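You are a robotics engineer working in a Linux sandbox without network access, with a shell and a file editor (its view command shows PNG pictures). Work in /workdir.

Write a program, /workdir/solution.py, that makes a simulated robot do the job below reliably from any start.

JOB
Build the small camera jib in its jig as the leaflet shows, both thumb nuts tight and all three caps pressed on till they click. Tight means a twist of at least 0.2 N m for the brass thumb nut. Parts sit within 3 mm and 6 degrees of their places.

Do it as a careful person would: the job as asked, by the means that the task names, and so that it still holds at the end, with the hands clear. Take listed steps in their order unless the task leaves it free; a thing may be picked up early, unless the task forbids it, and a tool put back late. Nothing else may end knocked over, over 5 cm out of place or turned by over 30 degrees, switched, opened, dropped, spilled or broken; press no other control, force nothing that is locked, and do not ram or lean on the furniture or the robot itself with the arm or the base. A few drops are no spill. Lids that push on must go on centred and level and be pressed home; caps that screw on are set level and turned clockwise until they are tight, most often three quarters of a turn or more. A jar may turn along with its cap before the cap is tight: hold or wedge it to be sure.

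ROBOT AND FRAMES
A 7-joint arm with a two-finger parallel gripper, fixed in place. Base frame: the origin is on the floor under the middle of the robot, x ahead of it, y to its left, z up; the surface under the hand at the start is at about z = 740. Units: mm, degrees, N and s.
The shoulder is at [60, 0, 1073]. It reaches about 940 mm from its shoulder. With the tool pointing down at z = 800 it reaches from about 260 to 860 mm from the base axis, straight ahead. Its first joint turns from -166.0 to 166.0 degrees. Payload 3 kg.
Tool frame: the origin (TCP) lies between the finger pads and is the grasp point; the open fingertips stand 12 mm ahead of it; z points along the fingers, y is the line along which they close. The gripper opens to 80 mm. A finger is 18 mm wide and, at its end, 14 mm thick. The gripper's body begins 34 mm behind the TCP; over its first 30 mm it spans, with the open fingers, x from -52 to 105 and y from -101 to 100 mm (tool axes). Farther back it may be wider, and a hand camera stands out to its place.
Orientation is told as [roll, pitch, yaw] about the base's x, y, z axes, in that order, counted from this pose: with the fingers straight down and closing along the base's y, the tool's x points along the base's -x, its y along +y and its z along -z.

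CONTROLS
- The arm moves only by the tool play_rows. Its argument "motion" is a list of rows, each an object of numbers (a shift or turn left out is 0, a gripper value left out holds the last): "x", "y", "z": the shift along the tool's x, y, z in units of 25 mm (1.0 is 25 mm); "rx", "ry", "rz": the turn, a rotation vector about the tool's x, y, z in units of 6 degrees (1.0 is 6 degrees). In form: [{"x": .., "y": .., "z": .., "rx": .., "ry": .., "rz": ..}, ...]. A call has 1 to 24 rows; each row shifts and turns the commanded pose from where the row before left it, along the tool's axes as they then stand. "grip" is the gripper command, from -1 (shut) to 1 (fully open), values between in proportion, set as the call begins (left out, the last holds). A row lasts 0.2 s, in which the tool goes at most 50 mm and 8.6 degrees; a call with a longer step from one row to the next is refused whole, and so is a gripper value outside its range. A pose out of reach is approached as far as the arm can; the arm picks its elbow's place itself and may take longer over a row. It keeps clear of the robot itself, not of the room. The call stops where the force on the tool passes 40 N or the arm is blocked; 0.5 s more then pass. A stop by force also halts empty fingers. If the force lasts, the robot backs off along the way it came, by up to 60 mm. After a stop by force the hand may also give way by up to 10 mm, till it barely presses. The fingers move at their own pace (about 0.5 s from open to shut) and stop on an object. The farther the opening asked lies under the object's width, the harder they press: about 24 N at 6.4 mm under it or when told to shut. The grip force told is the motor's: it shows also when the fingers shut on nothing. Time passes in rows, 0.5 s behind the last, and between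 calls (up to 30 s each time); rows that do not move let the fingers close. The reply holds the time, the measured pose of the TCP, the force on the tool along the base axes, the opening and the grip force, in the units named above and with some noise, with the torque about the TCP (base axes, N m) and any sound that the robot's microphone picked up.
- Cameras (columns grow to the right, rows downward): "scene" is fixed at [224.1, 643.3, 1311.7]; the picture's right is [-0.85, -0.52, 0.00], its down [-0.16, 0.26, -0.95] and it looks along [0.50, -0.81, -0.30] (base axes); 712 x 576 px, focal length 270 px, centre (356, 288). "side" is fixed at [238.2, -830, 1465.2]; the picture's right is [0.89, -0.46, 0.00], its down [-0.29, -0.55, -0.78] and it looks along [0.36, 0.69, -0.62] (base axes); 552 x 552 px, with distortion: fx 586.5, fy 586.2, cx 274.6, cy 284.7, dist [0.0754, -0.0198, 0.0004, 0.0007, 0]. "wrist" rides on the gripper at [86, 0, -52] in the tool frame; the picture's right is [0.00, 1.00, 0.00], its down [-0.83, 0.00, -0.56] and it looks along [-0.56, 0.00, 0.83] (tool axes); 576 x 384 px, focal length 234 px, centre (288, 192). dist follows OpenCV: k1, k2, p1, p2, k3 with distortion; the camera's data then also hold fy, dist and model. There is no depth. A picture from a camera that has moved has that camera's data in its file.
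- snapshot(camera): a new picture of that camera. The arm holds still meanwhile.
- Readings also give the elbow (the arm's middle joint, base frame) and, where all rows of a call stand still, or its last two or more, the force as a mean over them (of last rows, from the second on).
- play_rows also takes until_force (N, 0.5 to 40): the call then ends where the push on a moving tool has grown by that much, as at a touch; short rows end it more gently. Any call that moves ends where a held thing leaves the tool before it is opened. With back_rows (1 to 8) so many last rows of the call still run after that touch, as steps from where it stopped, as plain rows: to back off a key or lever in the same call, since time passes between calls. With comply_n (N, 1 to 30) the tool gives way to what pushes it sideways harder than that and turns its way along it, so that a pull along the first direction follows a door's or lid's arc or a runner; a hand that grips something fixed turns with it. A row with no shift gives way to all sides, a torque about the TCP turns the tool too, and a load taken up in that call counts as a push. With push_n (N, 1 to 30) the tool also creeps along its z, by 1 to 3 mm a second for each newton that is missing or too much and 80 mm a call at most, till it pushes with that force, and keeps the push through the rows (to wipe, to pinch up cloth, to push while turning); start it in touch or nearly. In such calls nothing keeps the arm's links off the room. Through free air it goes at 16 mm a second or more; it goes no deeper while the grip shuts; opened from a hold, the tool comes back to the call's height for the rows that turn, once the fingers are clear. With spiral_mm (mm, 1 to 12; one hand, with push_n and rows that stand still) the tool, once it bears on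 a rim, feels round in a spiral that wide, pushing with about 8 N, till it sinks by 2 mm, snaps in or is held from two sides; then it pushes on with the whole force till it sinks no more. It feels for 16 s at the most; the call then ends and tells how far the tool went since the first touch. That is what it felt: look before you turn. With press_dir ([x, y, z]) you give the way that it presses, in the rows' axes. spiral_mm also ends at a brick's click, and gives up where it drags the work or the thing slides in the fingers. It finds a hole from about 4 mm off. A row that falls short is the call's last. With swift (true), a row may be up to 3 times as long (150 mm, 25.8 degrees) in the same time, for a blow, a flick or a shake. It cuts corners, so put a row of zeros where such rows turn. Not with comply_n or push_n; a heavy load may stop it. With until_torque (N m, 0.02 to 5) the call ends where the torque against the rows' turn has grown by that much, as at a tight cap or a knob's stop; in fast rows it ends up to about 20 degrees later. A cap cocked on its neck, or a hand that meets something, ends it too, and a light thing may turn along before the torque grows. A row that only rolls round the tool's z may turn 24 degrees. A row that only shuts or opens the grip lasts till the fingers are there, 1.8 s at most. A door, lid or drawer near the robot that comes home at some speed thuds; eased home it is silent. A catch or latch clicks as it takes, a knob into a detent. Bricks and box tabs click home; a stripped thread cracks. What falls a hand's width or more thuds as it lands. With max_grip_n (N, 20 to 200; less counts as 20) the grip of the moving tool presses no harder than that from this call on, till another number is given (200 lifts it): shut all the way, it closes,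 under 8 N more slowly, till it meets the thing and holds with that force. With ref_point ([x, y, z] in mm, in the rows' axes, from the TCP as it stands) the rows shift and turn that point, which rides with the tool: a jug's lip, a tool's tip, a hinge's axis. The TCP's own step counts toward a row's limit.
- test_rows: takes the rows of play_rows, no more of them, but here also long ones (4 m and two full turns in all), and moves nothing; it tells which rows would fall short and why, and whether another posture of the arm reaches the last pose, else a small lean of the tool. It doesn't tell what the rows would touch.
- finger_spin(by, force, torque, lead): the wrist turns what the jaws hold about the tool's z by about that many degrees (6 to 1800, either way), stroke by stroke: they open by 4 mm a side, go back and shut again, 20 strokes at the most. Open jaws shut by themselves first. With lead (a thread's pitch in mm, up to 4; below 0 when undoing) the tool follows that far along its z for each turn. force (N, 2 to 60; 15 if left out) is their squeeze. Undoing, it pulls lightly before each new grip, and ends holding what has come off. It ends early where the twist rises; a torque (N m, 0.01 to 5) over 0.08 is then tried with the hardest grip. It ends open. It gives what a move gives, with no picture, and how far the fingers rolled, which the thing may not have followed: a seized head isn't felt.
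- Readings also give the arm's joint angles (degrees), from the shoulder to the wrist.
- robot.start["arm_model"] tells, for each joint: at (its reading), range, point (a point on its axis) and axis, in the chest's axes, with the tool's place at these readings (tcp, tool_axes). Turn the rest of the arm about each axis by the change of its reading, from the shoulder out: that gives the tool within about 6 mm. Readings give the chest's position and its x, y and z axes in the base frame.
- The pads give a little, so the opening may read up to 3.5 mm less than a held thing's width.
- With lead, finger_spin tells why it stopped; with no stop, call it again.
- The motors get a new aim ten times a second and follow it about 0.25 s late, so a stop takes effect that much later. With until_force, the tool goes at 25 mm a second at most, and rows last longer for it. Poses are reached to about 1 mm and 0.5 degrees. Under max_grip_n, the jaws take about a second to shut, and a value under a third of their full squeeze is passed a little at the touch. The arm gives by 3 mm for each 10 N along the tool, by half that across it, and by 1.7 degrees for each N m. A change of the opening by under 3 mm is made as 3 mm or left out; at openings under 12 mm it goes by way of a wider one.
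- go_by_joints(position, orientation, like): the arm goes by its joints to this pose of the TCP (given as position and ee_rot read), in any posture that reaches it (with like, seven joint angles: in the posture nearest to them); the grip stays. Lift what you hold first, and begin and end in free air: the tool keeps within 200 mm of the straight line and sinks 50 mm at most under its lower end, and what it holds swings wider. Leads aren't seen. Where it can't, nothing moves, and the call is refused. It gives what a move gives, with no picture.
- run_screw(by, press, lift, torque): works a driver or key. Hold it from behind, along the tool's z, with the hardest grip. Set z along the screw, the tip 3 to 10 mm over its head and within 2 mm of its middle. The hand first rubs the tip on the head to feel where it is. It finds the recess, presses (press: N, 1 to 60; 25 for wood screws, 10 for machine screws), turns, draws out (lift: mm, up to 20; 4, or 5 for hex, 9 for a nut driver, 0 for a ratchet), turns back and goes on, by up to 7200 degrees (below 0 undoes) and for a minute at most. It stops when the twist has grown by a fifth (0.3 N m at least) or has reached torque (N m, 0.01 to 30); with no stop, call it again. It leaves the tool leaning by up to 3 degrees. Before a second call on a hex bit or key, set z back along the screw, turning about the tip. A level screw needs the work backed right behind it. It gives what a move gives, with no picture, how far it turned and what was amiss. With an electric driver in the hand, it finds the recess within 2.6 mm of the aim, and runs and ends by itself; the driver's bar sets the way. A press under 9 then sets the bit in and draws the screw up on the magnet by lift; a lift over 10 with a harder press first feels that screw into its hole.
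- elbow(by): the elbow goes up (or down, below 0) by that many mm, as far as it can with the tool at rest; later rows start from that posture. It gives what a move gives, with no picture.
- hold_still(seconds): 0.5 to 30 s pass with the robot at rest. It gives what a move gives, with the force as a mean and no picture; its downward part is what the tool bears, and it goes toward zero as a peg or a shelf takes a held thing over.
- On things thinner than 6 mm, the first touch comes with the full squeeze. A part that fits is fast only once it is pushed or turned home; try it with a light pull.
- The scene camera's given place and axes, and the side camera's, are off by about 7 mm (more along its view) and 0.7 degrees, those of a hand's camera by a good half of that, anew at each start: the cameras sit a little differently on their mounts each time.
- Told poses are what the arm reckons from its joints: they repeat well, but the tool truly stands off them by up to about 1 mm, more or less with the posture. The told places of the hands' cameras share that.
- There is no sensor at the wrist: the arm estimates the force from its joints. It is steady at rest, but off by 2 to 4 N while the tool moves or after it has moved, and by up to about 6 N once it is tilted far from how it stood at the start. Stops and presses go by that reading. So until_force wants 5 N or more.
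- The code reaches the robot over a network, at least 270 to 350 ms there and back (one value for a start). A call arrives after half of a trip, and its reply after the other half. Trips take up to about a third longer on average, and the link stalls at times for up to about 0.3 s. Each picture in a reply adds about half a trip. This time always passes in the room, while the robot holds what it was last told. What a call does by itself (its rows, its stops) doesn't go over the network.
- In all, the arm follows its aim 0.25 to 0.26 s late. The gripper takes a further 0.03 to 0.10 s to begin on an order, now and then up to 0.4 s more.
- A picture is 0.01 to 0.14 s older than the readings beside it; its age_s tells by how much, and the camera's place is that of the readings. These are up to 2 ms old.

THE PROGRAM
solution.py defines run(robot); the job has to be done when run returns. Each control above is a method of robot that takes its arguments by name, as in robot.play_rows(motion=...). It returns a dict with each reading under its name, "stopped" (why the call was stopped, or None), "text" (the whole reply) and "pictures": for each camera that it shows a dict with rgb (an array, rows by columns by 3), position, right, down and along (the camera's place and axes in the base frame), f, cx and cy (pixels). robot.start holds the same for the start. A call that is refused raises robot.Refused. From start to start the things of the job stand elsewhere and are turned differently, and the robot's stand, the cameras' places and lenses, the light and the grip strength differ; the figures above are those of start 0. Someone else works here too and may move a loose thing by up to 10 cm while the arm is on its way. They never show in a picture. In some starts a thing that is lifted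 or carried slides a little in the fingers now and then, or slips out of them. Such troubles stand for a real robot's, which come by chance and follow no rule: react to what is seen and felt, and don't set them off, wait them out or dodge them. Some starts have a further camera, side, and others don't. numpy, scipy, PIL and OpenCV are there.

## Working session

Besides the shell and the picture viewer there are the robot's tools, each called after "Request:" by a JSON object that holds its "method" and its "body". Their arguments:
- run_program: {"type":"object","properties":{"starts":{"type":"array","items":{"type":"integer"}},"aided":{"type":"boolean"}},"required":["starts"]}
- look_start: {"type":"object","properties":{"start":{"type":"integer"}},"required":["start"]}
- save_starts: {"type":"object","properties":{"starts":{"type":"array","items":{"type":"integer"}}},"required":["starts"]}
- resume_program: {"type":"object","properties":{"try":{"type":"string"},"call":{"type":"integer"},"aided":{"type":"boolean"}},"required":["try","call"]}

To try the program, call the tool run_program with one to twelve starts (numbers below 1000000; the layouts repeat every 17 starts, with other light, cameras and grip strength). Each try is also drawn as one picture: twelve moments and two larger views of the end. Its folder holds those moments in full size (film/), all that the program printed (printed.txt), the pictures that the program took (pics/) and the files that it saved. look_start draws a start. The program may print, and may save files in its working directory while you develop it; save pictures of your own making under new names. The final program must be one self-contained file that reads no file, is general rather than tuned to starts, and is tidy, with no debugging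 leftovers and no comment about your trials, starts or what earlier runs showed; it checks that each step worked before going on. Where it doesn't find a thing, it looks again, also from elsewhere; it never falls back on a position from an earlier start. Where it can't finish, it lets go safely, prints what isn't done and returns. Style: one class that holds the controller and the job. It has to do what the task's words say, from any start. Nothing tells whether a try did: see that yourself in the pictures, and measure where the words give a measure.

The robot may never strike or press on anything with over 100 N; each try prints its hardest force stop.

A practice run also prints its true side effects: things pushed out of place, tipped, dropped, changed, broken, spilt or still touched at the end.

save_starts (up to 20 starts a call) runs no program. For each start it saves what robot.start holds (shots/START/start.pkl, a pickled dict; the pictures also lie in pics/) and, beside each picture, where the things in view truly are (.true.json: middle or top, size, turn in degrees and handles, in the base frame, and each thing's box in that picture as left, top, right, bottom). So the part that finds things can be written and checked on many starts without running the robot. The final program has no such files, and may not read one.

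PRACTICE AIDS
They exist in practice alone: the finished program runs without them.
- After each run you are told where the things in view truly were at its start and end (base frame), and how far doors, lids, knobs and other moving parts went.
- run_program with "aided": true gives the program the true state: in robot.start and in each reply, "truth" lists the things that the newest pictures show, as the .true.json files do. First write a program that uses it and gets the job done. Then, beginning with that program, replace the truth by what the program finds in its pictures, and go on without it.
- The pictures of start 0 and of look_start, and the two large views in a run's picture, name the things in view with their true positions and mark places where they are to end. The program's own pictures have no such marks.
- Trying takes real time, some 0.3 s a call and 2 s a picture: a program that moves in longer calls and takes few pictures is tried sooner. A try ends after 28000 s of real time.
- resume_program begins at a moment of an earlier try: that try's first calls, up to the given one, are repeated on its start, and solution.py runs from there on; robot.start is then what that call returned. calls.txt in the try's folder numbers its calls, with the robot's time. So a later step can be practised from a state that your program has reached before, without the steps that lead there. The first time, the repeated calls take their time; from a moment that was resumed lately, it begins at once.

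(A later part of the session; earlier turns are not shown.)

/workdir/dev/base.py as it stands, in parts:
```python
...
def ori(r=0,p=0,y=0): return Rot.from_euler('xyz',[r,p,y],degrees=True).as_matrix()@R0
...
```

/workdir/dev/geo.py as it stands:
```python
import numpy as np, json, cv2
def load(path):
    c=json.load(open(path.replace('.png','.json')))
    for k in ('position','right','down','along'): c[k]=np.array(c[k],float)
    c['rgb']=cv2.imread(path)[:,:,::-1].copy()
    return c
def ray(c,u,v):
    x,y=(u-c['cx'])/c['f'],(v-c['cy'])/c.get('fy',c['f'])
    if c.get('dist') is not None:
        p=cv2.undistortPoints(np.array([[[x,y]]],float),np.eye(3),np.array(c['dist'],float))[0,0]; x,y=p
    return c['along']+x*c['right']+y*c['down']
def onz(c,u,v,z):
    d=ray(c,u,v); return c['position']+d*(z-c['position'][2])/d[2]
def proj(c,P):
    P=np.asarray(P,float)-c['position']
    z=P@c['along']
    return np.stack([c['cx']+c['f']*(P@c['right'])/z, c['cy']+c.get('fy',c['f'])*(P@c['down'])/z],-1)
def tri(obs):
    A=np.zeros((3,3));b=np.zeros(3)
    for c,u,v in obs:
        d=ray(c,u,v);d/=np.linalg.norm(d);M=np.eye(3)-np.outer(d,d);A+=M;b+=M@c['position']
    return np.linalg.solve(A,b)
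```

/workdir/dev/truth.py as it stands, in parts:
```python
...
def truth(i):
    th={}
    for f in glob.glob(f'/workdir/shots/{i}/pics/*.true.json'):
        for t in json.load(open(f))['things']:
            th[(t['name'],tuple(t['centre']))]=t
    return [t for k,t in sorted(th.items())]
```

View /tmp/a.png

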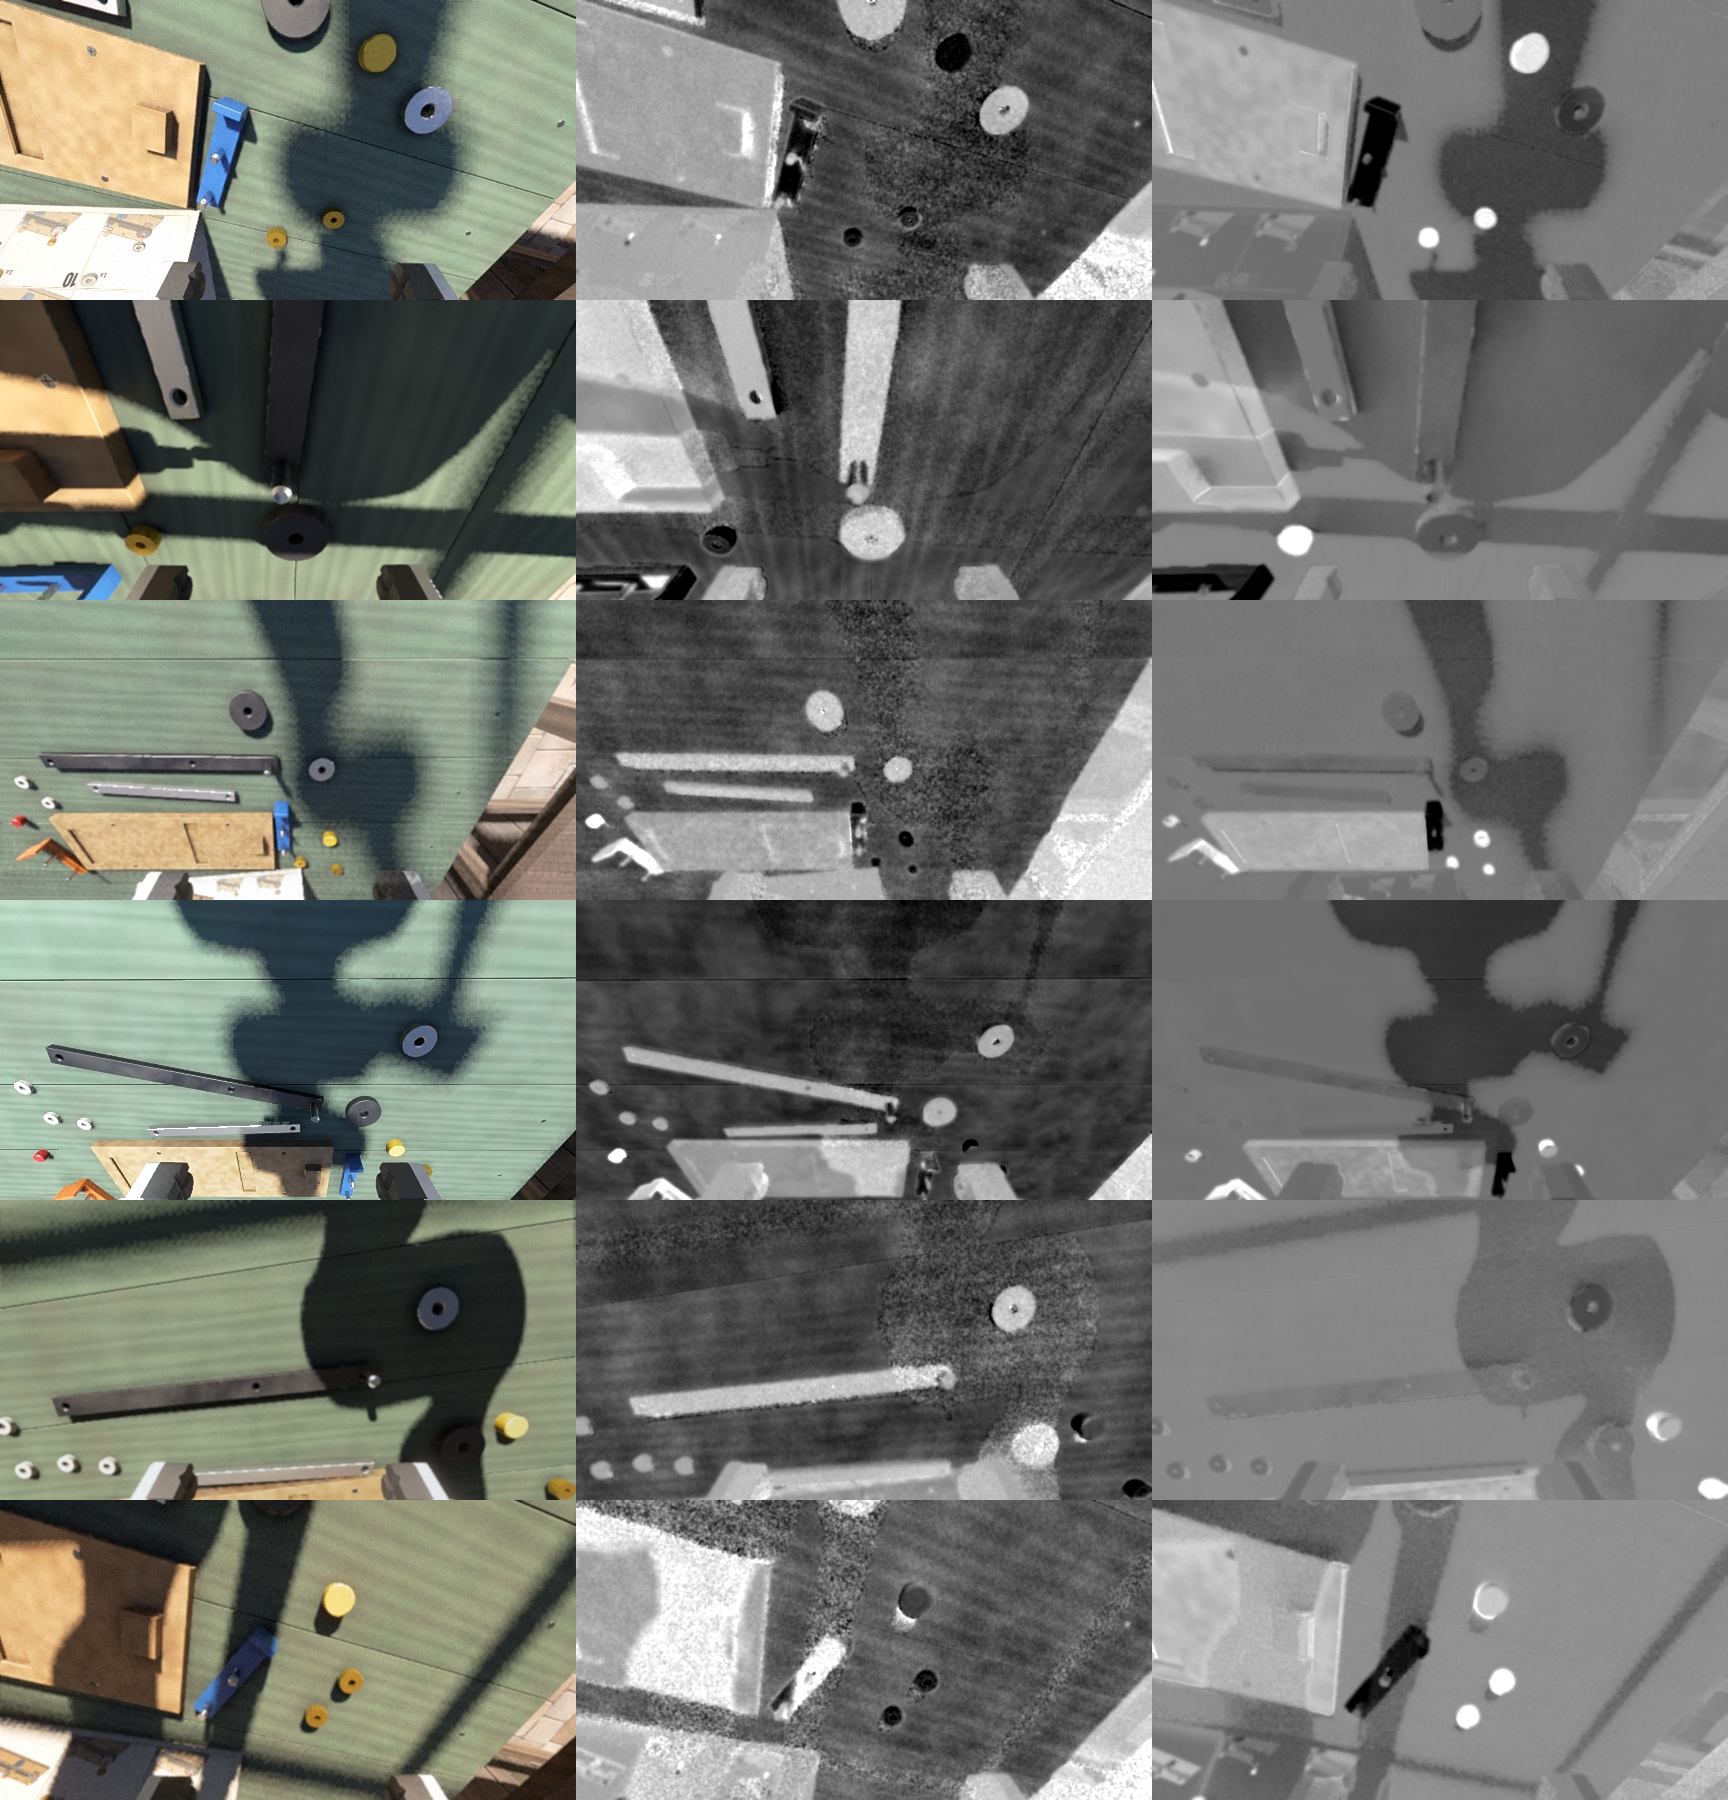

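```bash
cd /workdir && cat > /tmp/h.py <<'E'
import sys,glob; sys.path.insert(0,'/workdir/dev')
from geo import *; from base import ori
import itertools
def boxes(w):
    B=[(-9,9,s*w/2,s*(w/2+14),-9,12) for s in(1,-1)]+[(-10.5,10.5,s*(w/2+2),s*(w/2+26),-34,-9) for s in (1,-1)]
    return B+[(-20,20,-100,100,-34,-64),(-32,32,-102,102,-64,-125),(72,112,-14,14,-44,-85)]
def dr(f,p,R,box,S):
    c=load(f); a=cv2.resize(c['rgb'][:,:,::-1],None,fx=S,fy=S,interpolation=cv2.INTER_CUBIC); a=(255*(a/255)**.7).astype('u1')
    for b in boxes(80):
        P=np.array(list(itertools.product(b[0:2],b[2:4],b[4:6])),float); uv=proj(c,P@R.T+p)*S
        for i in range(8):
            for k in(1,2,4):
                if i&k==0: cv2.line(a,tuple(uv[i].astype(int)),tuple(uv[i|k].astype(int)),(0,0,255),1)
    x0,y0,x1,y1=[int(v*S) for v in box]; return cv2.resize(a[y0:y1,x0:x1],(600,600))
r='runs/005_start0/pics/'
top=np.hstack([dr(r+'002_side.png',np.array([420.4,-520,1179.5]),ori(0,0,62),(140,60,470,390),2),dr(r+'005_side.png',np.array([420.7,-520,1179.8]),ori(0,0,-28),(130,100,410,380),2),dr(r+'010_scene.png',np.array([348.7,430.5,1198.5]),ori(0,0,30),(280,160,490,370),3)])
ims=[load(f)['rgb'] for f in glob.glob('runs/006_start7/pics/*wrist.png')]
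m=np.mean(ims,0)[250:384,:,::-1]; m=cv2.resize((255*(m/255)**.7).astype('u1'),(1800,419),interpolation=cv2.INTER_CUBIC)
cv2.imwrite('/tmp/a.png',np.vstack([top,m]))
E
python3 /tmp/h.py
```

```text
(no output)
```

View /tmp/a.png

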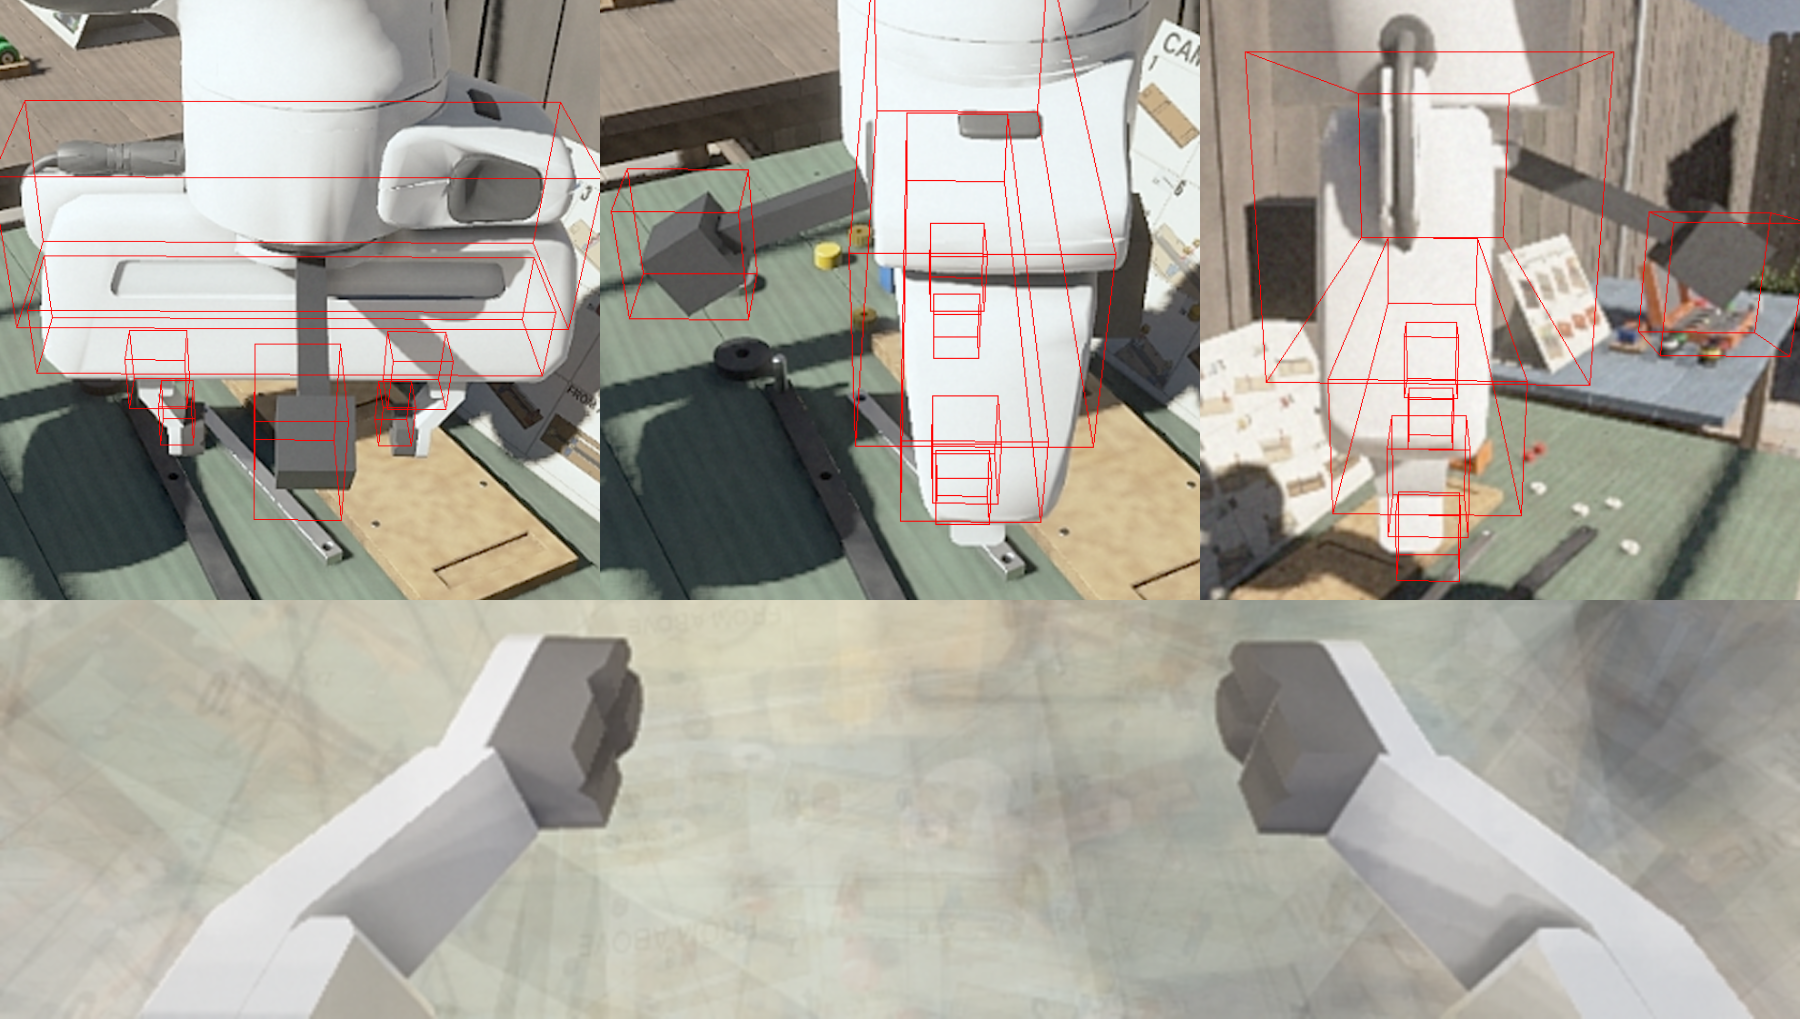

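```bash
cd /workdir && mkdir -p src && cat > src/a_head.py <<'E'
"""Builds the small camera jib in its jig, guided by the wrist camera and by touch.

Lengths are mm, angles degrees, forces N. A pose is a 4 x 4 matrix; a part's own
frame stands in the middle of its foot, with x along its length.
"""
import itertools
from types import SimpleNamespace as Record

import cv2
import numpy as np
from scipy.ndimage import gaussian_filter1d
from scipy.spatial.transform import Rotation

TABLE = 740.0

# ---------------------------------------------------------------- the kit
# Solids are ("box", x0, x1, y0, y1, z0, z1), or ("disc" | "pin", x, radius, z0, z1).
# Marks are further edges: ("hole", x, radius, z) or ("rim", x0, x1, y0, y1, z).


def kind(colour, level, solids, marks=(), count=1):
    """level is the height at which the part's colour patch lies around its middle."""
    first = solids[0]
    is_round = first[0] == "disc"
    half = (first[2], first[2]) if is_round else (first[2], first[4])
    return Record(colour=colour, level=level, solids=solids, marks=marks, count=count,
                  round=is_round, half=half, height=first[-1])


KIT = {
    "jig": kind("wood", 16, [("box", -78.5, 78.5, -220, 220, 0, 18), ("box", -31.5, 8.5, 170, 200, 18, 34)],
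                [("rim", -64.8, 61.8, 41.7, 68.3, 17), ("rim", -48.8, 61.8, -198.3, -171.7, 17)]),
    "boom": kind("grey", 10, [("box", -200, 200, -12.5, 12.5, 0, 12), ("pin", -185, 6, 12, 49.5)],
                 [("hole", -55, 4.5, 11.3), ("hole", 185, 4.5, 11.3)]),
    "levelling bar": kind("grey", 12, [("box", -132, 132, -9, 9, 0, 12)],
                          [("hole", -120, 4.5, 11.3), ("hole", 120, 4.5, 11.3)]),
    "mast bracket": kind("blue", 9, [("box", -62, 62, -12.5, 12.5, 0, 12), ("box", -62, -54.5, -12.5, 12.5, 12, 38.5),
                                     ("pin", -10, 4, 12, 42), ("pin", 45, 4, 12, 42)]),
    "camera bracket": kind("orange", 9, [("box", -54, 54, -12.5, 12.5, 0, 12), ("box", -54, -49, -44.5, 12.5, 7, 42),
                                         ("pin", -18, 4, 12, 45), ("pin", 37, 4, 12, 45)]),
    "large counterweight": kind("grey", 10, [("disc", 0, 28, 0, 14)], [("hole", 0, 6.4, 13.3)]),
    "small counterweight": kind("grey", 11, [("disc", 0, 22, 0, 12)], [("hole", 0, 6.4, 11.3)]),
    "post cap": kind("yellow", 9, [("disc", 0, 14, 0, 16.8)]),
    "thumb nut": kind("yellow", 9, [("disc", 0, 12.7, 0, 16)], [("hole", 0, 3.9, 16)], count=2),
    "pin cap": kind("red", 7, [("disc", 0, 10, 0, 14.5)], count=2),
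    "spacer": kind("grey", 5, [("disc", 0, 11, 0, 8)], [("hole", 0, 4.3, 7.3)], count=4),
}
LEAFLET = Record(depth=192.0, width=440.0, height=266.0)
E
cat > src/b_geo.py <<'E'


# ---------------------------------------------------------------- geometry

def turn(axis, degrees):
    return Rotation.from_euler(axis, degrees, degrees=True).as_matrix()


def frame(position, rotation=np.eye(3)):
    pose = np.eye(4)
    pose[:3, :3], pose[:3, 3] = rotation, position
    return pose


def flat(x, y, z, yaw=0.0):
    return frame((x, y, z), turn("z", yaw))


def inverse(pose):
    return frame(-pose[:3, :3].T @ pose[:3, 3], pose[:3, :3].T)


def carry(pose, points):
    return np.asarray(points, float) @ pose[:3, :3].T + pose[:3, 3]


def heading(pose):
    return np.degrees(np.arctan2(pose[1, 0], pose[0, 0]))


def slant(pose):
    return np.degrees(np.arccos(np.clip(pose[2, 2], -1, 1)))


def wrap(degrees):
    return (degrees + 180.0) % 360.0 - 180.0


def apart(a, b):
    """Distance of two poses, seen from above."""
    return np.linalg.norm(a[:2, 3] - b[:2, 3])


def corners(box):
    return np.array(list(itertools.product(box[0:2], box[2:4], box[4:6])), float)


def line(a, b, step):
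    a, b = np.array(a, float), np.array(b, float)
    length = np.linalg.norm(b - a)
    count = max(2, int(length / step))
    return a + np.outer((np.arange(count) + 0.5) / count, b - a), np.tile((b - a) / length, (count, 1))


def circle(x, radius, z, step):
    angle = np.linspace(0, 2 * np.pi, max(16, int(2 * np.pi * radius / step)), endpoint=False)
    cos, sin = np.cos(angle), np.sin(angle)
    return np.c_[x + radius * cos, radius * sin, z + 0 * cos], np.c_[-sin, cos, 0 * cos]


def rectangle(x0, x1, y0, y1, z, step):
    ends = [(x0, y0, z), (x1, y0, z), (x1, y1, z), (x0, y1, z)]
    return [line(ends[i - 1], ends[i], step) for i in range(4)]


def edges(name, eye):
    """Points and directions of a part's edges as they show from eye, in its own frame."""
    shape = KIT[name]
    step = 2.0 if shape.round else 5.0 if name == "jig" else 3.0
    found = []
    for form, *size in list(shape.solids) + list(shape.marks):
        if form == "box":
            found += rectangle(*size[:4], size[5], step)
            if size[4] < shape.height:
                found += rectangle(*size[:4], size[4], step)
            found += [line((x, y, size[4]), (x, y, size[5]), step) for x in size[:2] for y in size[2:4]]
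        elif form == "rim":
            found += rectangle(*size, 2.5)
        elif form == "hole":
            found.append(circle(*size, 1.5))
        else:
            x, radius, z0, z1 = size
            if form == "disc":
                found += [circle(x, radius, z0, step), circle(x, radius, z1, step)]
            way = eye[:2] - (x, 0)
            spread = np.arccos(min(1.0, radius / (np.linalg.norm(way) + 1e-9)))
            for angle in np.arctan2(way[1], way[0]) + np.array([-spread, spread]):
                side = (x + radius * np.cos(angle), radius * np.sin(angle))
                found.append(line((*side, z0), (*side, z1 - 2 * (form == "pin")), 2.0))
    return np.vstack([f[0] for f in found]), np.vstack([f[1] for f in found])


def hidden(name, points, eye):
    """Which of the points the part's solids hide from eye, all in its own frame."""
    ray = eye - points
    ray[np.abs(ray) < 1e-6] = 1e-6
    blocked = np.zeros(len(points), bool)
    for form, *size in KIT[name].solids:
        if form == "box":
            a, b = (np.add(size[0::2], 0.2) - points) / ray, (np.add(size[1::2], -0.2) - points) / ray
            enter, leave = np.minimum(a, b).max(1), np.maximum(a, b).min(1)
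        else:
            x, radius, z0, z1 = size
            off = points[:, :2] - (x, 0)
            square = (ray[:, :2] ** 2).sum(1)
            middle = -(off * ray[:, :2]).sum(1) / square
            chord = np.sqrt(np.maximum(middle ** 2 - ((off ** 2).sum(1) - (radius - 0.2) ** 2) / square, 0))
            a, b = (z0 + 0.2 - points[:, 2]) / ray[:, 2], (z1 - 0.2 - points[:, 2]) / ray[:, 2]
            enter, leave = np.maximum(middle - chord, np.minimum(a, b)), np.minimum(middle + chord, np.maximum(a, b))
        blocked |= (leave > enter) & (leave > 0) & (enter < 1)
    return blocked


def skins(name):
    """For each solid of a thing, points that cover it, in its own frame."""
    if name == "leaflet":
        back, side = LEAFLET.depth / 2, LEAFLET.width / 2
        return [np.vstack([edge[0] for z in np.arange(0, LEAFLET.height - 5, 10.0) for edge in rectangle(
            -back * (1 - z / LEAFLET.height), back * (1 - z / LEAFLET.height), -side, side, z, 12.0)])]
    clouds = []
    for form, *size in KIT[name].solids:
        if form == "box":
            step = 8.0 if size[3] - size[2] > 100 else 5.0
            axes = [np.linspace(a, b, int((b - a) / step) + 2) for a, b in zip(size[0::2], size[1::2])]
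            grid = np.array(list(itertools.product(*axes)))
            clouds.append(grid[(grid[:, 2] == size[5]) | np.isin(grid[:, 0], size[:2]) | np.isin(grid[:, 1], size[2:4])])
        else:
            x, radius, z0, z1 = size
            rings = [circle(x, radius, z, 4.0)[0] for z in np.linspace(z0, z1, int((z1 - z0) / 8) + 2)]
            clouds.append(np.vstack(rings + [circle(x, radius / 2, z1, 6.0)[0]]))
    return clouds


SKINS = {name: skins(name) for name in [*KIT, "leaflet"]}


def finger_boxes(opening):
    """The fingers as boxes (x0, x1, y0, y1, z0, z1) in the tool's frame."""
    h = opening / 2
    steps = [(9, h, h + 14, -9, 12), (9.5, h + 2, h + 19, -17, -9), (10.5, h + 5, h + 27, -34, -17)]
    return [(-x, x, *sorted((side * y0, side * y1)), z0, z1) for x, y0, y1, z0, z1 in steps for side in (1, -1)]
E
cat > src/c_vis.py <<'E'


# ---------------------------------------------------------------- seeing

def hues(rgb):
    """Two colour measures: tint hardly changes from sun to shade, warmth does."""
    log = np.log(rgb + 8.0)
    red, blue = log[..., 0] - log[..., 1], log[..., 2] - log[..., 1]
    return 0.86 * red + 0.51 * blue, 0.51 * red - 0.86 * blue


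def ramp(value, zero, one):
    return np.clip((value - zero) / (one - zero), 0, 1).astype(np.float32)


def table_hue(views):
    """Tint and warmth of the green table top where the sun is on it."""
    tint = np.concatenate([view.tint[::3, ::3].ravel() for view in views])
    warmth = np.concatenate([view.warmth[::3, ::3].ravel() for view in views])
    green = (tint < -0.07) & (tint > -0.3) & (np.abs(warmth) < 0.35)
    return float(np.median(tint[green])), float(np.percentile(warmth[green], 80))


def likeness(view, colour, table):
    """How much each pixel looks like the colour, from 0 to 1."""
    tint, warmth = view.tint - table[0], view.warmth - table[1]
    if colour == "grey":
        return ramp(tint, 0.05, 0.11) * ramp(warmth, 0.14, 0.06) * ramp(warmth, -0.6, -0.45) * ramp(tint, 0.5, 0.4)
    if colour == "wood":
        return ramp(tint, 0.04, 0.09) * ramp(warmth, 0.02, 0.1) * ramp(warmth, 0.6, 0.45)
    if colour == "orange":
        return ramp(tint, 0.08, 0.14) * ramp(warmth, 0.18, 0.28) * ramp(warmth - tint, -0.1, 0.0)
    if colour == "red":
        return ramp(tint, 0.24, 0.34) * ramp(tint - warmth, 0.0, 0.1) * ramp(warmth, -0.1, 0.0)
    if colour == "yellow":
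        return ramp(warmth, 0.06, 0.15) * ramp(tint - 0.1 * warmth, 0.09, 0.04)
    if colour == "blue":
        return ramp(warmth, -0.33, -0.45)
    return ramp(tint, 0.1, 0.05) * ramp(warmth, 0.12, 0.06) * ramp(warmth, -0.5, -0.4)


def make_view(picture, tool, opening, mount):
    """A wrist picture; mount is how the camera truly sits on its told pose."""
    axes = np.array([picture["right"], picture["down"], picture["along"]], float).T
    told = frame(picture["position"], Rotation.from_matrix(axes).as_matrix())
    rgb = np.asarray(picture["rgb"], np.float32)
    tint, warmth = hues(cv2.GaussianBlur(rgb, (0, 0), 0.9))
    view = Record(told=told, pose=told @ mount, f=picture["f"], rgb=rgb, tint=tint, warmth=warmth, tool=tool,
                  centre=np.array([picture["cx"], picture["cy"]]) - 0.5)
    fingers = covered(view, [carry(tool, corners(box)) for box in finger_boxes(opening)])
    spare = 25 if np.allclose(mount, np.eye(4)) else 7
    view.clear = 1 - cv2.dilate(fingers, np.ones((spare, spare), np.uint8))
    return view


def project(view, points):
    """Pixels of the points, and the points in the camera's frame."""
    local = carry(inverse(view.pose), points)
    return view.centre + view.f * local[..., :2] / np.maximum(local[..., 2:], 1.0), local


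def covered(view, clouds):
    """Mask of the pixels that the hulls of the point clouds cover."""
    mask = np.zeros(view.rgb.shape[:2], np.uint8)
    for cloud in clouds:
        pixels, local = project(view, cloud)
        pixels = pixels[local[:, 2] > 20]
        if len(pixels) > 2:
            cv2.fillConvexPoly(mask, cv2.convexHull(pixels.round().astype(np.int32)), 1)
    return mask


def sample(image, pixels):
    return cv2.remap(image, pixels.astype(np.float32), None, cv2.INTER_LINEAR)


def plan_view(views, colour, table, grid, known):
    """Evidence on a level grid: for the colour, for bare table, for the place being seen, and brightness."""
    total = np.zeros(grid.shape[:2] + (4,), np.float32)
    seen = np.zeros(grid.shape[:2], np.float32)
    for view in views:
        free = view.clear * (1 - covered(view, [carry(t.pose, s) for t in known for s in SKINS[t.name]]))
        layers = np.dstack([likeness(view, colour, table), likeness(view, "table", table),
                            np.ones_like(view.tint), np.log(view.rgb.mean(2) + 8)]) * free[..., None]
        pixels, local = project(view, grid)
        found = sample(layers, pixels) * (local[..., 2:] > 30)
        total += found * (250 / np.linalg.norm(local, axis=2, keepdims=True)) ** 6
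        seen = np.maximum(seen, found[..., 2])
    total /= total[..., 2:3] + 1e-9
    return total[..., 0], total[..., 1], seen.astype(np.float32), total[..., 3]


def stencils(name, yaw, cell):
    """Masks of a thing's inside, of the band about it and of its wider surroundings."""
    half = (15, LEAFLET.width / 2) if name == "leaflet" else KIT[name].half
    reach = int((np.hypot(*half) + 22) / cell)
    x, y = np.mgrid[-reach:reach + 1, -reach:reach + 1] * cell
    cos, sin = np.cos(np.radians(yaw)), np.sin(np.radians(yaw))
    along, across = cos * x + sin * y, cos * y - sin * x
    if name != "leaflet" and KIT[name].round:
        outside = np.hypot(x, y) - half[0]
    else:
        beyond = np.abs(along) - half[0], np.abs(across) - half[1]
        stretch = 1 + 1.5 * (name in ("boom", "levelling bar"))
        outside = np.maximum(np.where(beyond[0] > 0, beyond[0] / stretch, beyond[0]), beyond[1])
    width = 16 if name in ("jig", "leaflet") else 7
    inside, wide = ramp(outside, 0.5 * cell, -0.5 * cell), (outside > 3) & (outside < 20)
    band = ramp(outside, 0.0, cell) * (outside < width)
    if name == "leaflet":
        band, wide = band * (along < 0), wide * (along < 0)
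    return [(mask / mask.sum()).astype(np.float32) for mask in (inside, band, wide)]


def search(name, views, table, middle, radius, known, floor=TABLE):
    """Places within radius of middle where the thing's colour and outline show, best first."""
    leaflet = name == "leaflet"
    shape = kind("grey", 4, [("box", -15, 15, 0, LEAFLET.width / 2, 0, 0)]) if leaflet else KIT[name]
    cell = 4.0 if leaflet or name == "jig" else 1.5 if shape.round else 2.5
    span = int((radius + max(shape.half) + 20) / cell)
    x, y = np.mgrid[-span:span + 1, -span:span + 1] * cell
    grid = np.dstack([middle[0] + x, middle[1] + y, np.full(x.shape, floor + shape.level)])
    colour, bare, seen, light = plan_view(views, shape.colour, table, grid, known)

    def mean(layer, stencil):
        return cv2.filter2D(layer, -1, stencil, borderType=cv2.BORDER_CONSTANT)

    def rate(yaw):
        inside, band, wide = stencils(name, yaw, cell)
        fill = mean(colour * seen + 0.35 * (1 - seen), inside)
        spill = mean(colour * seen + 0.1 * (1 - seen), band)
        setting = ramp(mean(bare * seen + 0.3 * (1 - seen), wide), 0.1, 0.3) if floor == TABLE else 1
        return (fill - spill) * setting * (np.hypot(x, y) < radius)

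    step = min(6.0, np.degrees(2.2 * min(shape.half) / 2 / max(shape.half)))
    yaws = [0.0] if shape.round else np.arange(-45, 45, step) if leaflet else np.arange(-90, 90, step)
    rates = np.array([rate(yaw) for yaw in yaws])
    best, found = rates.max(0), []
    while len(found) < (8 if shape.round else 1) and best.max() > 0.4:
        at = np.unravel_index(best.argmax(), best.shape)
        yaw = yaws[rates[:, at[0], at[1]].argmax()]
        if not shape.round:
            fine = yaw + np.linspace(-0.6, 0.6, 7) * step
            rates = np.array([rate(one) for one in fine])
            index, *at = np.unravel_index(rates.argmax(), rates.shape)
            yaw, at, best = fine[index], tuple(at), rates[index]
        found.append(Record(name=name, pose=flat(*grid[at][:2], floor, yaw), score=float(best[at])))
        best = best * (np.hypot(x - x[at], y - y[at]) > 1.5 * shape.half[0])
    return found


def edge_points(view, things, others=()):
    """The things' edges that the view can show: points, pixels, normals in the picture."""
    eye = view.pose[:3, 3]
    points, ways = [], []
    for thing in things:
        own, way = edges(thing.name, carry(inverse(thing.pose), eye))
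        points.append(carry(thing.pose, own))
        ways.append(way @ thing.pose[:3, :3].T)
    points, ways = np.vstack(points), np.vstack(ways)
    pixels, local = project(view, points)
    run = project(view, points + ways)[0] - pixels
    keep = (local[:, 2] > 25) & (pixels > 4).all(1) & (pixels < np.array(view.rgb.shape[1::-1]) - 5).all(1)
    keep &= np.linalg.norm(run, axis=1) > 0.12
    keep[keep] = view.clear[pixels[keep, 1].astype(int), pixels[keep, 0].astype(int)] > 0
    for thing in [*things, *others]:
        if thing.name in KIT and keep.any():
            back = inverse(thing.pose)
            keep[keep] = ~hidden(thing.name, carry(back, points[keep]), carry(back, eye))
    run = run[keep] / np.linalg.norm(run[keep], axis=1, keepdims=True)
    return points[keep], pixels[keep], np.c_[run[:, 1], -run[:, 0]]


def edge_profiles(view, pixels, normals, reach):
    """Across each edge point, in quarter pixels: offsets, the colour's slope, and how like an edge that is."""
    offsets = np.arange(-reach - 3, reach + 3.01, 0.25)
    across = pixels[:, None] + offsets[:, None] * normals[:, None]
    along = np.c_[-normals[:, 1], normals[:, 0]][:, None]
    colour = sum(sample(view.rgb, across + k * along) for k in (-1.2, 0, 1.2)) / 3
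    slope = 4 * np.linalg.norm(gaussian_filter1d(colour, 2.8, axis=1, order=1), axis=2)
    tint, warmth = (4 * np.abs(gaussian_filter1d(hue, 4.0, axis=1, order=1)) for hue in hues(colour))
    contrast = np.maximum(slope - 1.0, 0) / (0.06 * colour.mean(2) + 2.0)
    strength = contrast / (1 + contrast) * (0.55 + 0.45 * ramp(tint / 0.035 + warmth / 0.15, 0.3, 1))
    return offsets, slope, strength


def nearest_edges(view, pixels, normals, reach):
    """Offsets to the best edge within reach of each point, and its strength (0 for none)."""
    offsets, slope, strength = edge_profiles(view, pixels, normals, reach)
    peak = (slope >= np.roll(slope, 1, 1)) & (slope > np.roll(slope, -1, 1)) & (np.abs(offsets) <= reach)
    rows, at = np.arange(len(pixels)), (peak * strength * np.exp(-(offsets / reach) ** 2)).argmax(1)
    left, top, right = slope[rows, at - 1], slope[rows, at], slope[rows, (at + 1) % len(offsets)]
    shift = np.clip(0.125 * (left - right) / np.minimum(left - 2 * top + right, -1e-6), -0.25, 0.25)
    return offsets[at] + shift, (peak * strength)[rows, at]


def slopes(view, points, normals, pivot):
    """Pixels across the edges per mm and degree that the points move in pivot's frame."""
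    local = project(view, points)[1]
    pull = np.c_[normals, -(normals * local[:, :2]).sum(1) / local[:, 2]] * (view.f / local[:, 2:])
    pull = pull @ view.pose[:3, :3].T @ pivot[:3, :3]
    return np.c_[pull, np.radians(np.cross(carry(inverse(pivot), points), pull))]


def nudge(change):
    return frame(change[:3], Rotation.from_rotvec(change[3:], degrees=True).as_matrix())


def moved(things, motion):
    return [Record(name=thing.name, pose=motion @ thing.pose) for thing in things]


def fit(view, things, pivot, spread, hunt=(0,) * 6, others=(), focus=np.inf):
    """Moves the things as one until their edges lie on the picture's.

    spread is how far they may be off along and about pivot's axes, hunt how far to try
    them out first; edges farther than focus from the pivot count less. Gives the motion
    (base frame), its six values, and the share of the edges that was found.
    """
    change = np.zeros(6)
    points, pixels, normals = edge_points(view, things, others)
    if len(points) < 12:
        return Record(motion=np.eye(4), change=change, share=0.0)
    if any(hunt):
        rate = slopes(view, points, normals, pivot)
        speed = np.sqrt((rate ** 2).mean(0))
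        axes = [np.linspace(-far, far, 2 * min(7, int(np.ceil(far * speed[i] / 0.9))) + 1) for i, far in enumerate(hunt)]
        tries = np.array(list(itertools.product(*axes)))
        some = slice(None, None, 1 + len(points) // 300)
        shifts = rate[some] @ tries.T
        offsets, _, strength = edge_profiles(view, pixels[some], normals[some], int(min(40, np.abs(shifts).max())))
        index = np.clip(((shifts - offsets[0]) * 4).round().astype(int), 0, len(offsets) - 1)
        doubt = 0.01 * ((tries / np.maximum(hunt, 1e-9)) ** 2).sum(1)
        change = tries[(np.take_along_axis(strength, index, 1).mean(0) - doubt).argmax()]
    for reach in (3.0, 2.0, 1.5, 1.5):
        motion = pivot @ nudge(change) @ inverse(pivot)
        points, pixels, normals = edge_points(view, moved(things, motion), others)
        if len(points) < 12:
            return Record(motion=np.eye(4), change=change, share=0.0)
        miss, strength = nearest_edges(view, pixels, normals, reach)
        rate = slopes(view, points, normals, frame(carry(motion, pivot[:3, 3]), pivot[:3, :3]))
        near = 1 / (1 + (np.linalg.norm(points - pivot[:3, 3], axis=1) / focus) ** 2)
        prior, step = np.diag(1 / np.maximum(spread, 1e-3) ** 2), np.zeros(6)
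        for _ in range(4):
            weight = 2 * near * strength / (1 + ((miss - rate @ step) / (0.3 * reach)) ** 2)
            step = np.linalg.solve(rate.T * weight @ rate + prior, rate.T * weight @ miss - prior @ change)
        change = change + step
    good = (strength > 0.15) & (np.abs(miss - rate @ step) < 0.9)
    return Record(motion=pivot @ nudge(change) @ inverse(pivot), change=change, share=float(near @ good / near.sum()))


def calibrate(views, jig):
    """The camera's true seat on the hand and the jig's pose, from views of the jig from several sides."""
    mount, own = np.eye(4), np.zeros(6)
    starts = [fit(view, [jig], jig.pose, (8, 8, 4, 1, 1, 2), (10, 10, 0, 0, 0, 2)).motion @ jig.pose for view in views]
    pose = jig.pose
    for reach in (2.0, 2.0, 1.5, 1.5, 1.5):
        size = 12 + 3 * len(views)
        matrix, vector = np.zeros((size, size)), np.zeros(size)
        for i, view in enumerate(views):
            view.pose = view.told @ mount
            starts[i] = fit(view, [Record(name="jig", pose=starts[i])], starts[i], (3, 3, 3, 1, 1, 1)).motion @ starts[i]
            points, pixels, normals = edge_points(view, [Record(name="jig", pose=starts[i])])
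            if len(points) < 12:
                continue
            miss, strength = nearest_edges(view, pixels, normals, reach)
            weight = 0.5 * strength / (1 + (miss / 0.5) ** 2)
            points = carry(pose @ inverse(starts[i]), points)
            miss = miss + ((pixels - project(view, points)[0]) * normals).sum(1)
            rate = np.zeros((len(points), size))
            rate[:, :6] = -slopes(view, points, normals, view.pose)
            rate[:, 6:12] = slopes(view, points, normals, pose)
            rate[:, 12 + 3 * i:15 + 3 * i] = rate[:, 6:9]
            matrix += rate.T * weight @ rate
            vector += rate.T * weight @ miss
            before = view.pose
        spread = np.r_[3, 3, 3, 0.6, 0.6, 0.6, 50, 50, 2, 0.05, 0.05, 10, [0.25] * (size - 12)]
        now = np.r_[own, 0, 0, pose[2, 3] - TABLE, np.degrees([-pose[2, 1], pose[2, 0]]) * -1, np.zeros(size - 11)]
        step = np.linalg.solve(matrix + np.diag(spread ** -2.0), vector - now / spread ** 2)
        own, pose, old = own + step[:6], pose @ nudge(step[6:12]), mount
        mount = nudge(own)
        starts = [view.told @ mount @ inverse(view.told @ old) @ start for view, start in zip(views, starts)]
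    return mount, pose, own, step[12:]
E
cat > dev/build.sh <<'E'
#!/bin/sh
cd /workdir && cat src/[a-z]_*.py > solution.py
E
chmod +x dev/build.sh; dev/build.sh
cat > dev/off.py <<'E'
import sys,glob,time; sys.path[:0]=['/workdir/dev','/workdir']
import geo; from truth import truth
from solution import *
CAM=frame([86,0,-52],np.array([[0,1,0],[-0.8265,0,-0.563],[-0.563,0,0.8265]]).T)
NAMES={'jib boom':'boom','leveling bar':'levelling bar','brass thumb nut':'thumb nut'}
def getview(f,mount=np.eye(4),opening=80):
    c=geo.load(f); told=frame(c['position'],Rotation.from_matrix(np.c_[c['right'],c['down'],c['along']]).as_matrix())
    return make_view(c,told@inverse(CAM),opening,mount)
def true_things(i):
    out=[]
    for t in truth(i%17):
        n=NAMES.get(t['name'],t['name']); yaw=t['yaw']+(90 if 'bracket' in n else 0)
        p=flat(*t['centre'][:2],TABLE,yaw)
        if n=='camera bracket': p=p@flat(0,16,0)
        out.append(Record(name=n,pose=p))
    return out
def overlay(view,things,others=(),S=2):
    a=cv2.resize((255*(view.rgb/255.)**.7).astype('u1'),None,fx=S,fy=S,interpolation=cv2.INTER_CUBIC)[:,:,::-1].copy()
    if things:
        for p in edge_points(view,things,others)[1]: cv2.circle(a,tuple(np.round((p+.5)*S-.5).astype(int)),1 if S>2 else 0,(0,0,255),-1)
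    return a
E
cat > /tmp/t1.py <<'E'
import sys; sys.path.insert(0,'/workdir/dev')
from off import *
import pickle
np.set_printoptions(precision=2,suppress=True,linewidth=200)
res={}
for i in range(1,10):
    fs=sorted(glob.glob(f'/workdir/runs/006_start{i}/pics/*wrist.png'))[1:]
    V=[getview(f) for f in fs]; tb=table_hue(V[:6]); t=time.time()
    jig=search('jig',V[:6],tb,(650,-100),400,[])[0]; t1=time.time()
    mount,pose,own,per=calibrate(V[6:],jig); t2=time.time()
    print(i,np.round(tb,2),jig.pose[:2,3],round(heading(jig.pose),1),round(jig.score,2),'->',pose[:3,3],round(heading(pose),2),own,np.abs(per).max().round(2),round(t1-t,1),round(t2-t1,1))
    res[i]=(mount,pose,tb)
pickle.dump(res,open('/tmp/cal.pkl','wb'))
E
python3 /tmp/t1.py
```

```text
1 [-0.15  0.13] [ 750. -128.] -1.2 0.69 -> [ 749.3  -125.05  736.1 ] -0.13 [ 6.55 -1.62  3.15  0.4  -1.6  -0.27] 2.0 0.6 0.5
2 [-0.13  0.19] [ 750. -128.] -1.2 0.68 -> [ 750.81 -129.59  739.09] 0.05 [ 1.77 -2.05  1.97 -0.05 -0.33  0.07] 0.27 0.7 0.5
3 [-0.16  0.16] [ 750. -132.] -1.2 0.8 -> [ 752.18 -131.58  739.61] 0.23 [ 4.09  2.5  -2.11  0.24 -0.04  0.78] 0.38 0.6 0.5
4 [-0.12  0.18] [ 754. -128.] -1.2 0.72 -> [ 750.05 -126.92  740.84] 1.13 [-4.98 -4.49  2.11 -0.68  1.29 -0.65] 1.36 0.8 0.5
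5 [-0.12  0.15] [ 762. -132.] 3.6 0.49 -> [ 757.39 -133.72  743.08] 0.58 [-1.19  1.4   5.37 -0.22 -0.06 -0.25] 1.42 0.6 0.5
6 [-0.11  0.13] [ 750. -128.] 0.0 0.76 -> [ 749.47 -130.73  739.71] 0.09 [ 0.33  0.3   2.84  0.08 -0.29  0.04] 0.2 0.6 0.5
7 [-0.13  0.09] [ 746. -124.] 0.0 0.74 -> [ 749.29 -129.66  738.3 ] -0.1 [-3.29  0.58  2.69  0.06 -0.35 -0.22] 0.18 0.6 0.6
8 [-0.14  0.14] [ 746. -128.] -1.2 0.72 -> [ 749.5  -129.89  739.87] 0.06 [-0.4   1.05  2.56 -0.12 -0.21 -0.14] 0.15 0.7 0.6
9 [-0.14  0.13] [ 750. -128.] -1.2 0.66 -> [ 750.66 -128.85  739.52] 0.06 [ 0.45 -0.13  7.61 -0.02  0.21  0.07] 0.28 0.8 0.6
```

```bash
cd /workdir && cat > /tmp/t2.py <<'E'
import sys; sys.path.insert(0,'/workdir/dev')
from off import *
np.set_printoptions(precision=2,suppress=True,linewidth=200)
L=[]
for i in (5,1,4):
    fs=sorted(glob.glob(f'/workdir/runs/006_start{i}/pics/*wrist.png'))[1:]
    V=[getview(f) for f in fs]; tb=table_hue(V[:6])
    jig=Record(name='jig',pose=flat(750,-130,740))
    v=V[4]; row=[overlay(v,[jig],S=1),cv2.cvtColor((likeness(v,'wood',tb)*v.clear*255).astype('u1'),8)]
    for k,v in enumerate(V[6:]):
        r=fit(v,[jig],jig.pose,(8,8,6,1,1,2),(10,10,6,0,0,1)); print(i,k,r.change,round(r.share,2))
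        if k==4: row.append(overlay(v,moved([jig],r.motion),S=1))
    L.append(np.hstack(row))
cv2.imwrite('/tmp/a.png',np.vstack(L))
E
python3 /tmp/t2.py
```

```text
5 0 [ 3.    0.02  5.12  0.18 -0.13 -0.29] 0.93
5 1 [ 0.61 -2.21  6.32 -0.11  0.28 -0.33] 0.91
5 2 [-1.05 -1.81  5.5   0.07  0.12 -0.47] 0.98
5 3 [ 2.92 -1.75  6.22 -0.47  0.08 -0.38] 0.88
5 4 [-2.81 -2.15  5.97  0.15  0.06 -0.27] 0.88
1 0 [ 1.26 -2.1   6.93  0.02  0.19  0.23] 0.93
1 1 [-3.2   1.39  7.41  0.05 -0.14  0.14] 0.84
1 2 [-1.13  2.47  6.83  0.1  -0.38  0.1 ] 0.99
1 3 [ 0.33  1.79  6.49  0.31 -0.49  0.12] 0.81
1 4 [-7.69 -1.19  6.57  0.25  0.14  0.4 ] 0.91
4 0 [-1.71  1.51  4.97  0.14 -0.49  0.04] 0.95
4 1 [-0.64  1.43  5.74 -0.25  0.02 -0.04] 0.81
4 2 [ 0.34  1.07  5.27 -0.44  0.39 -0.11] 0.96
4 3 [ 1.42  1.3   5.55 -0.17  0.03  0.13] 0.76
4 4 [-3.36  0.4   5.33 -0.06 -0.29  0.13] 0.92
```

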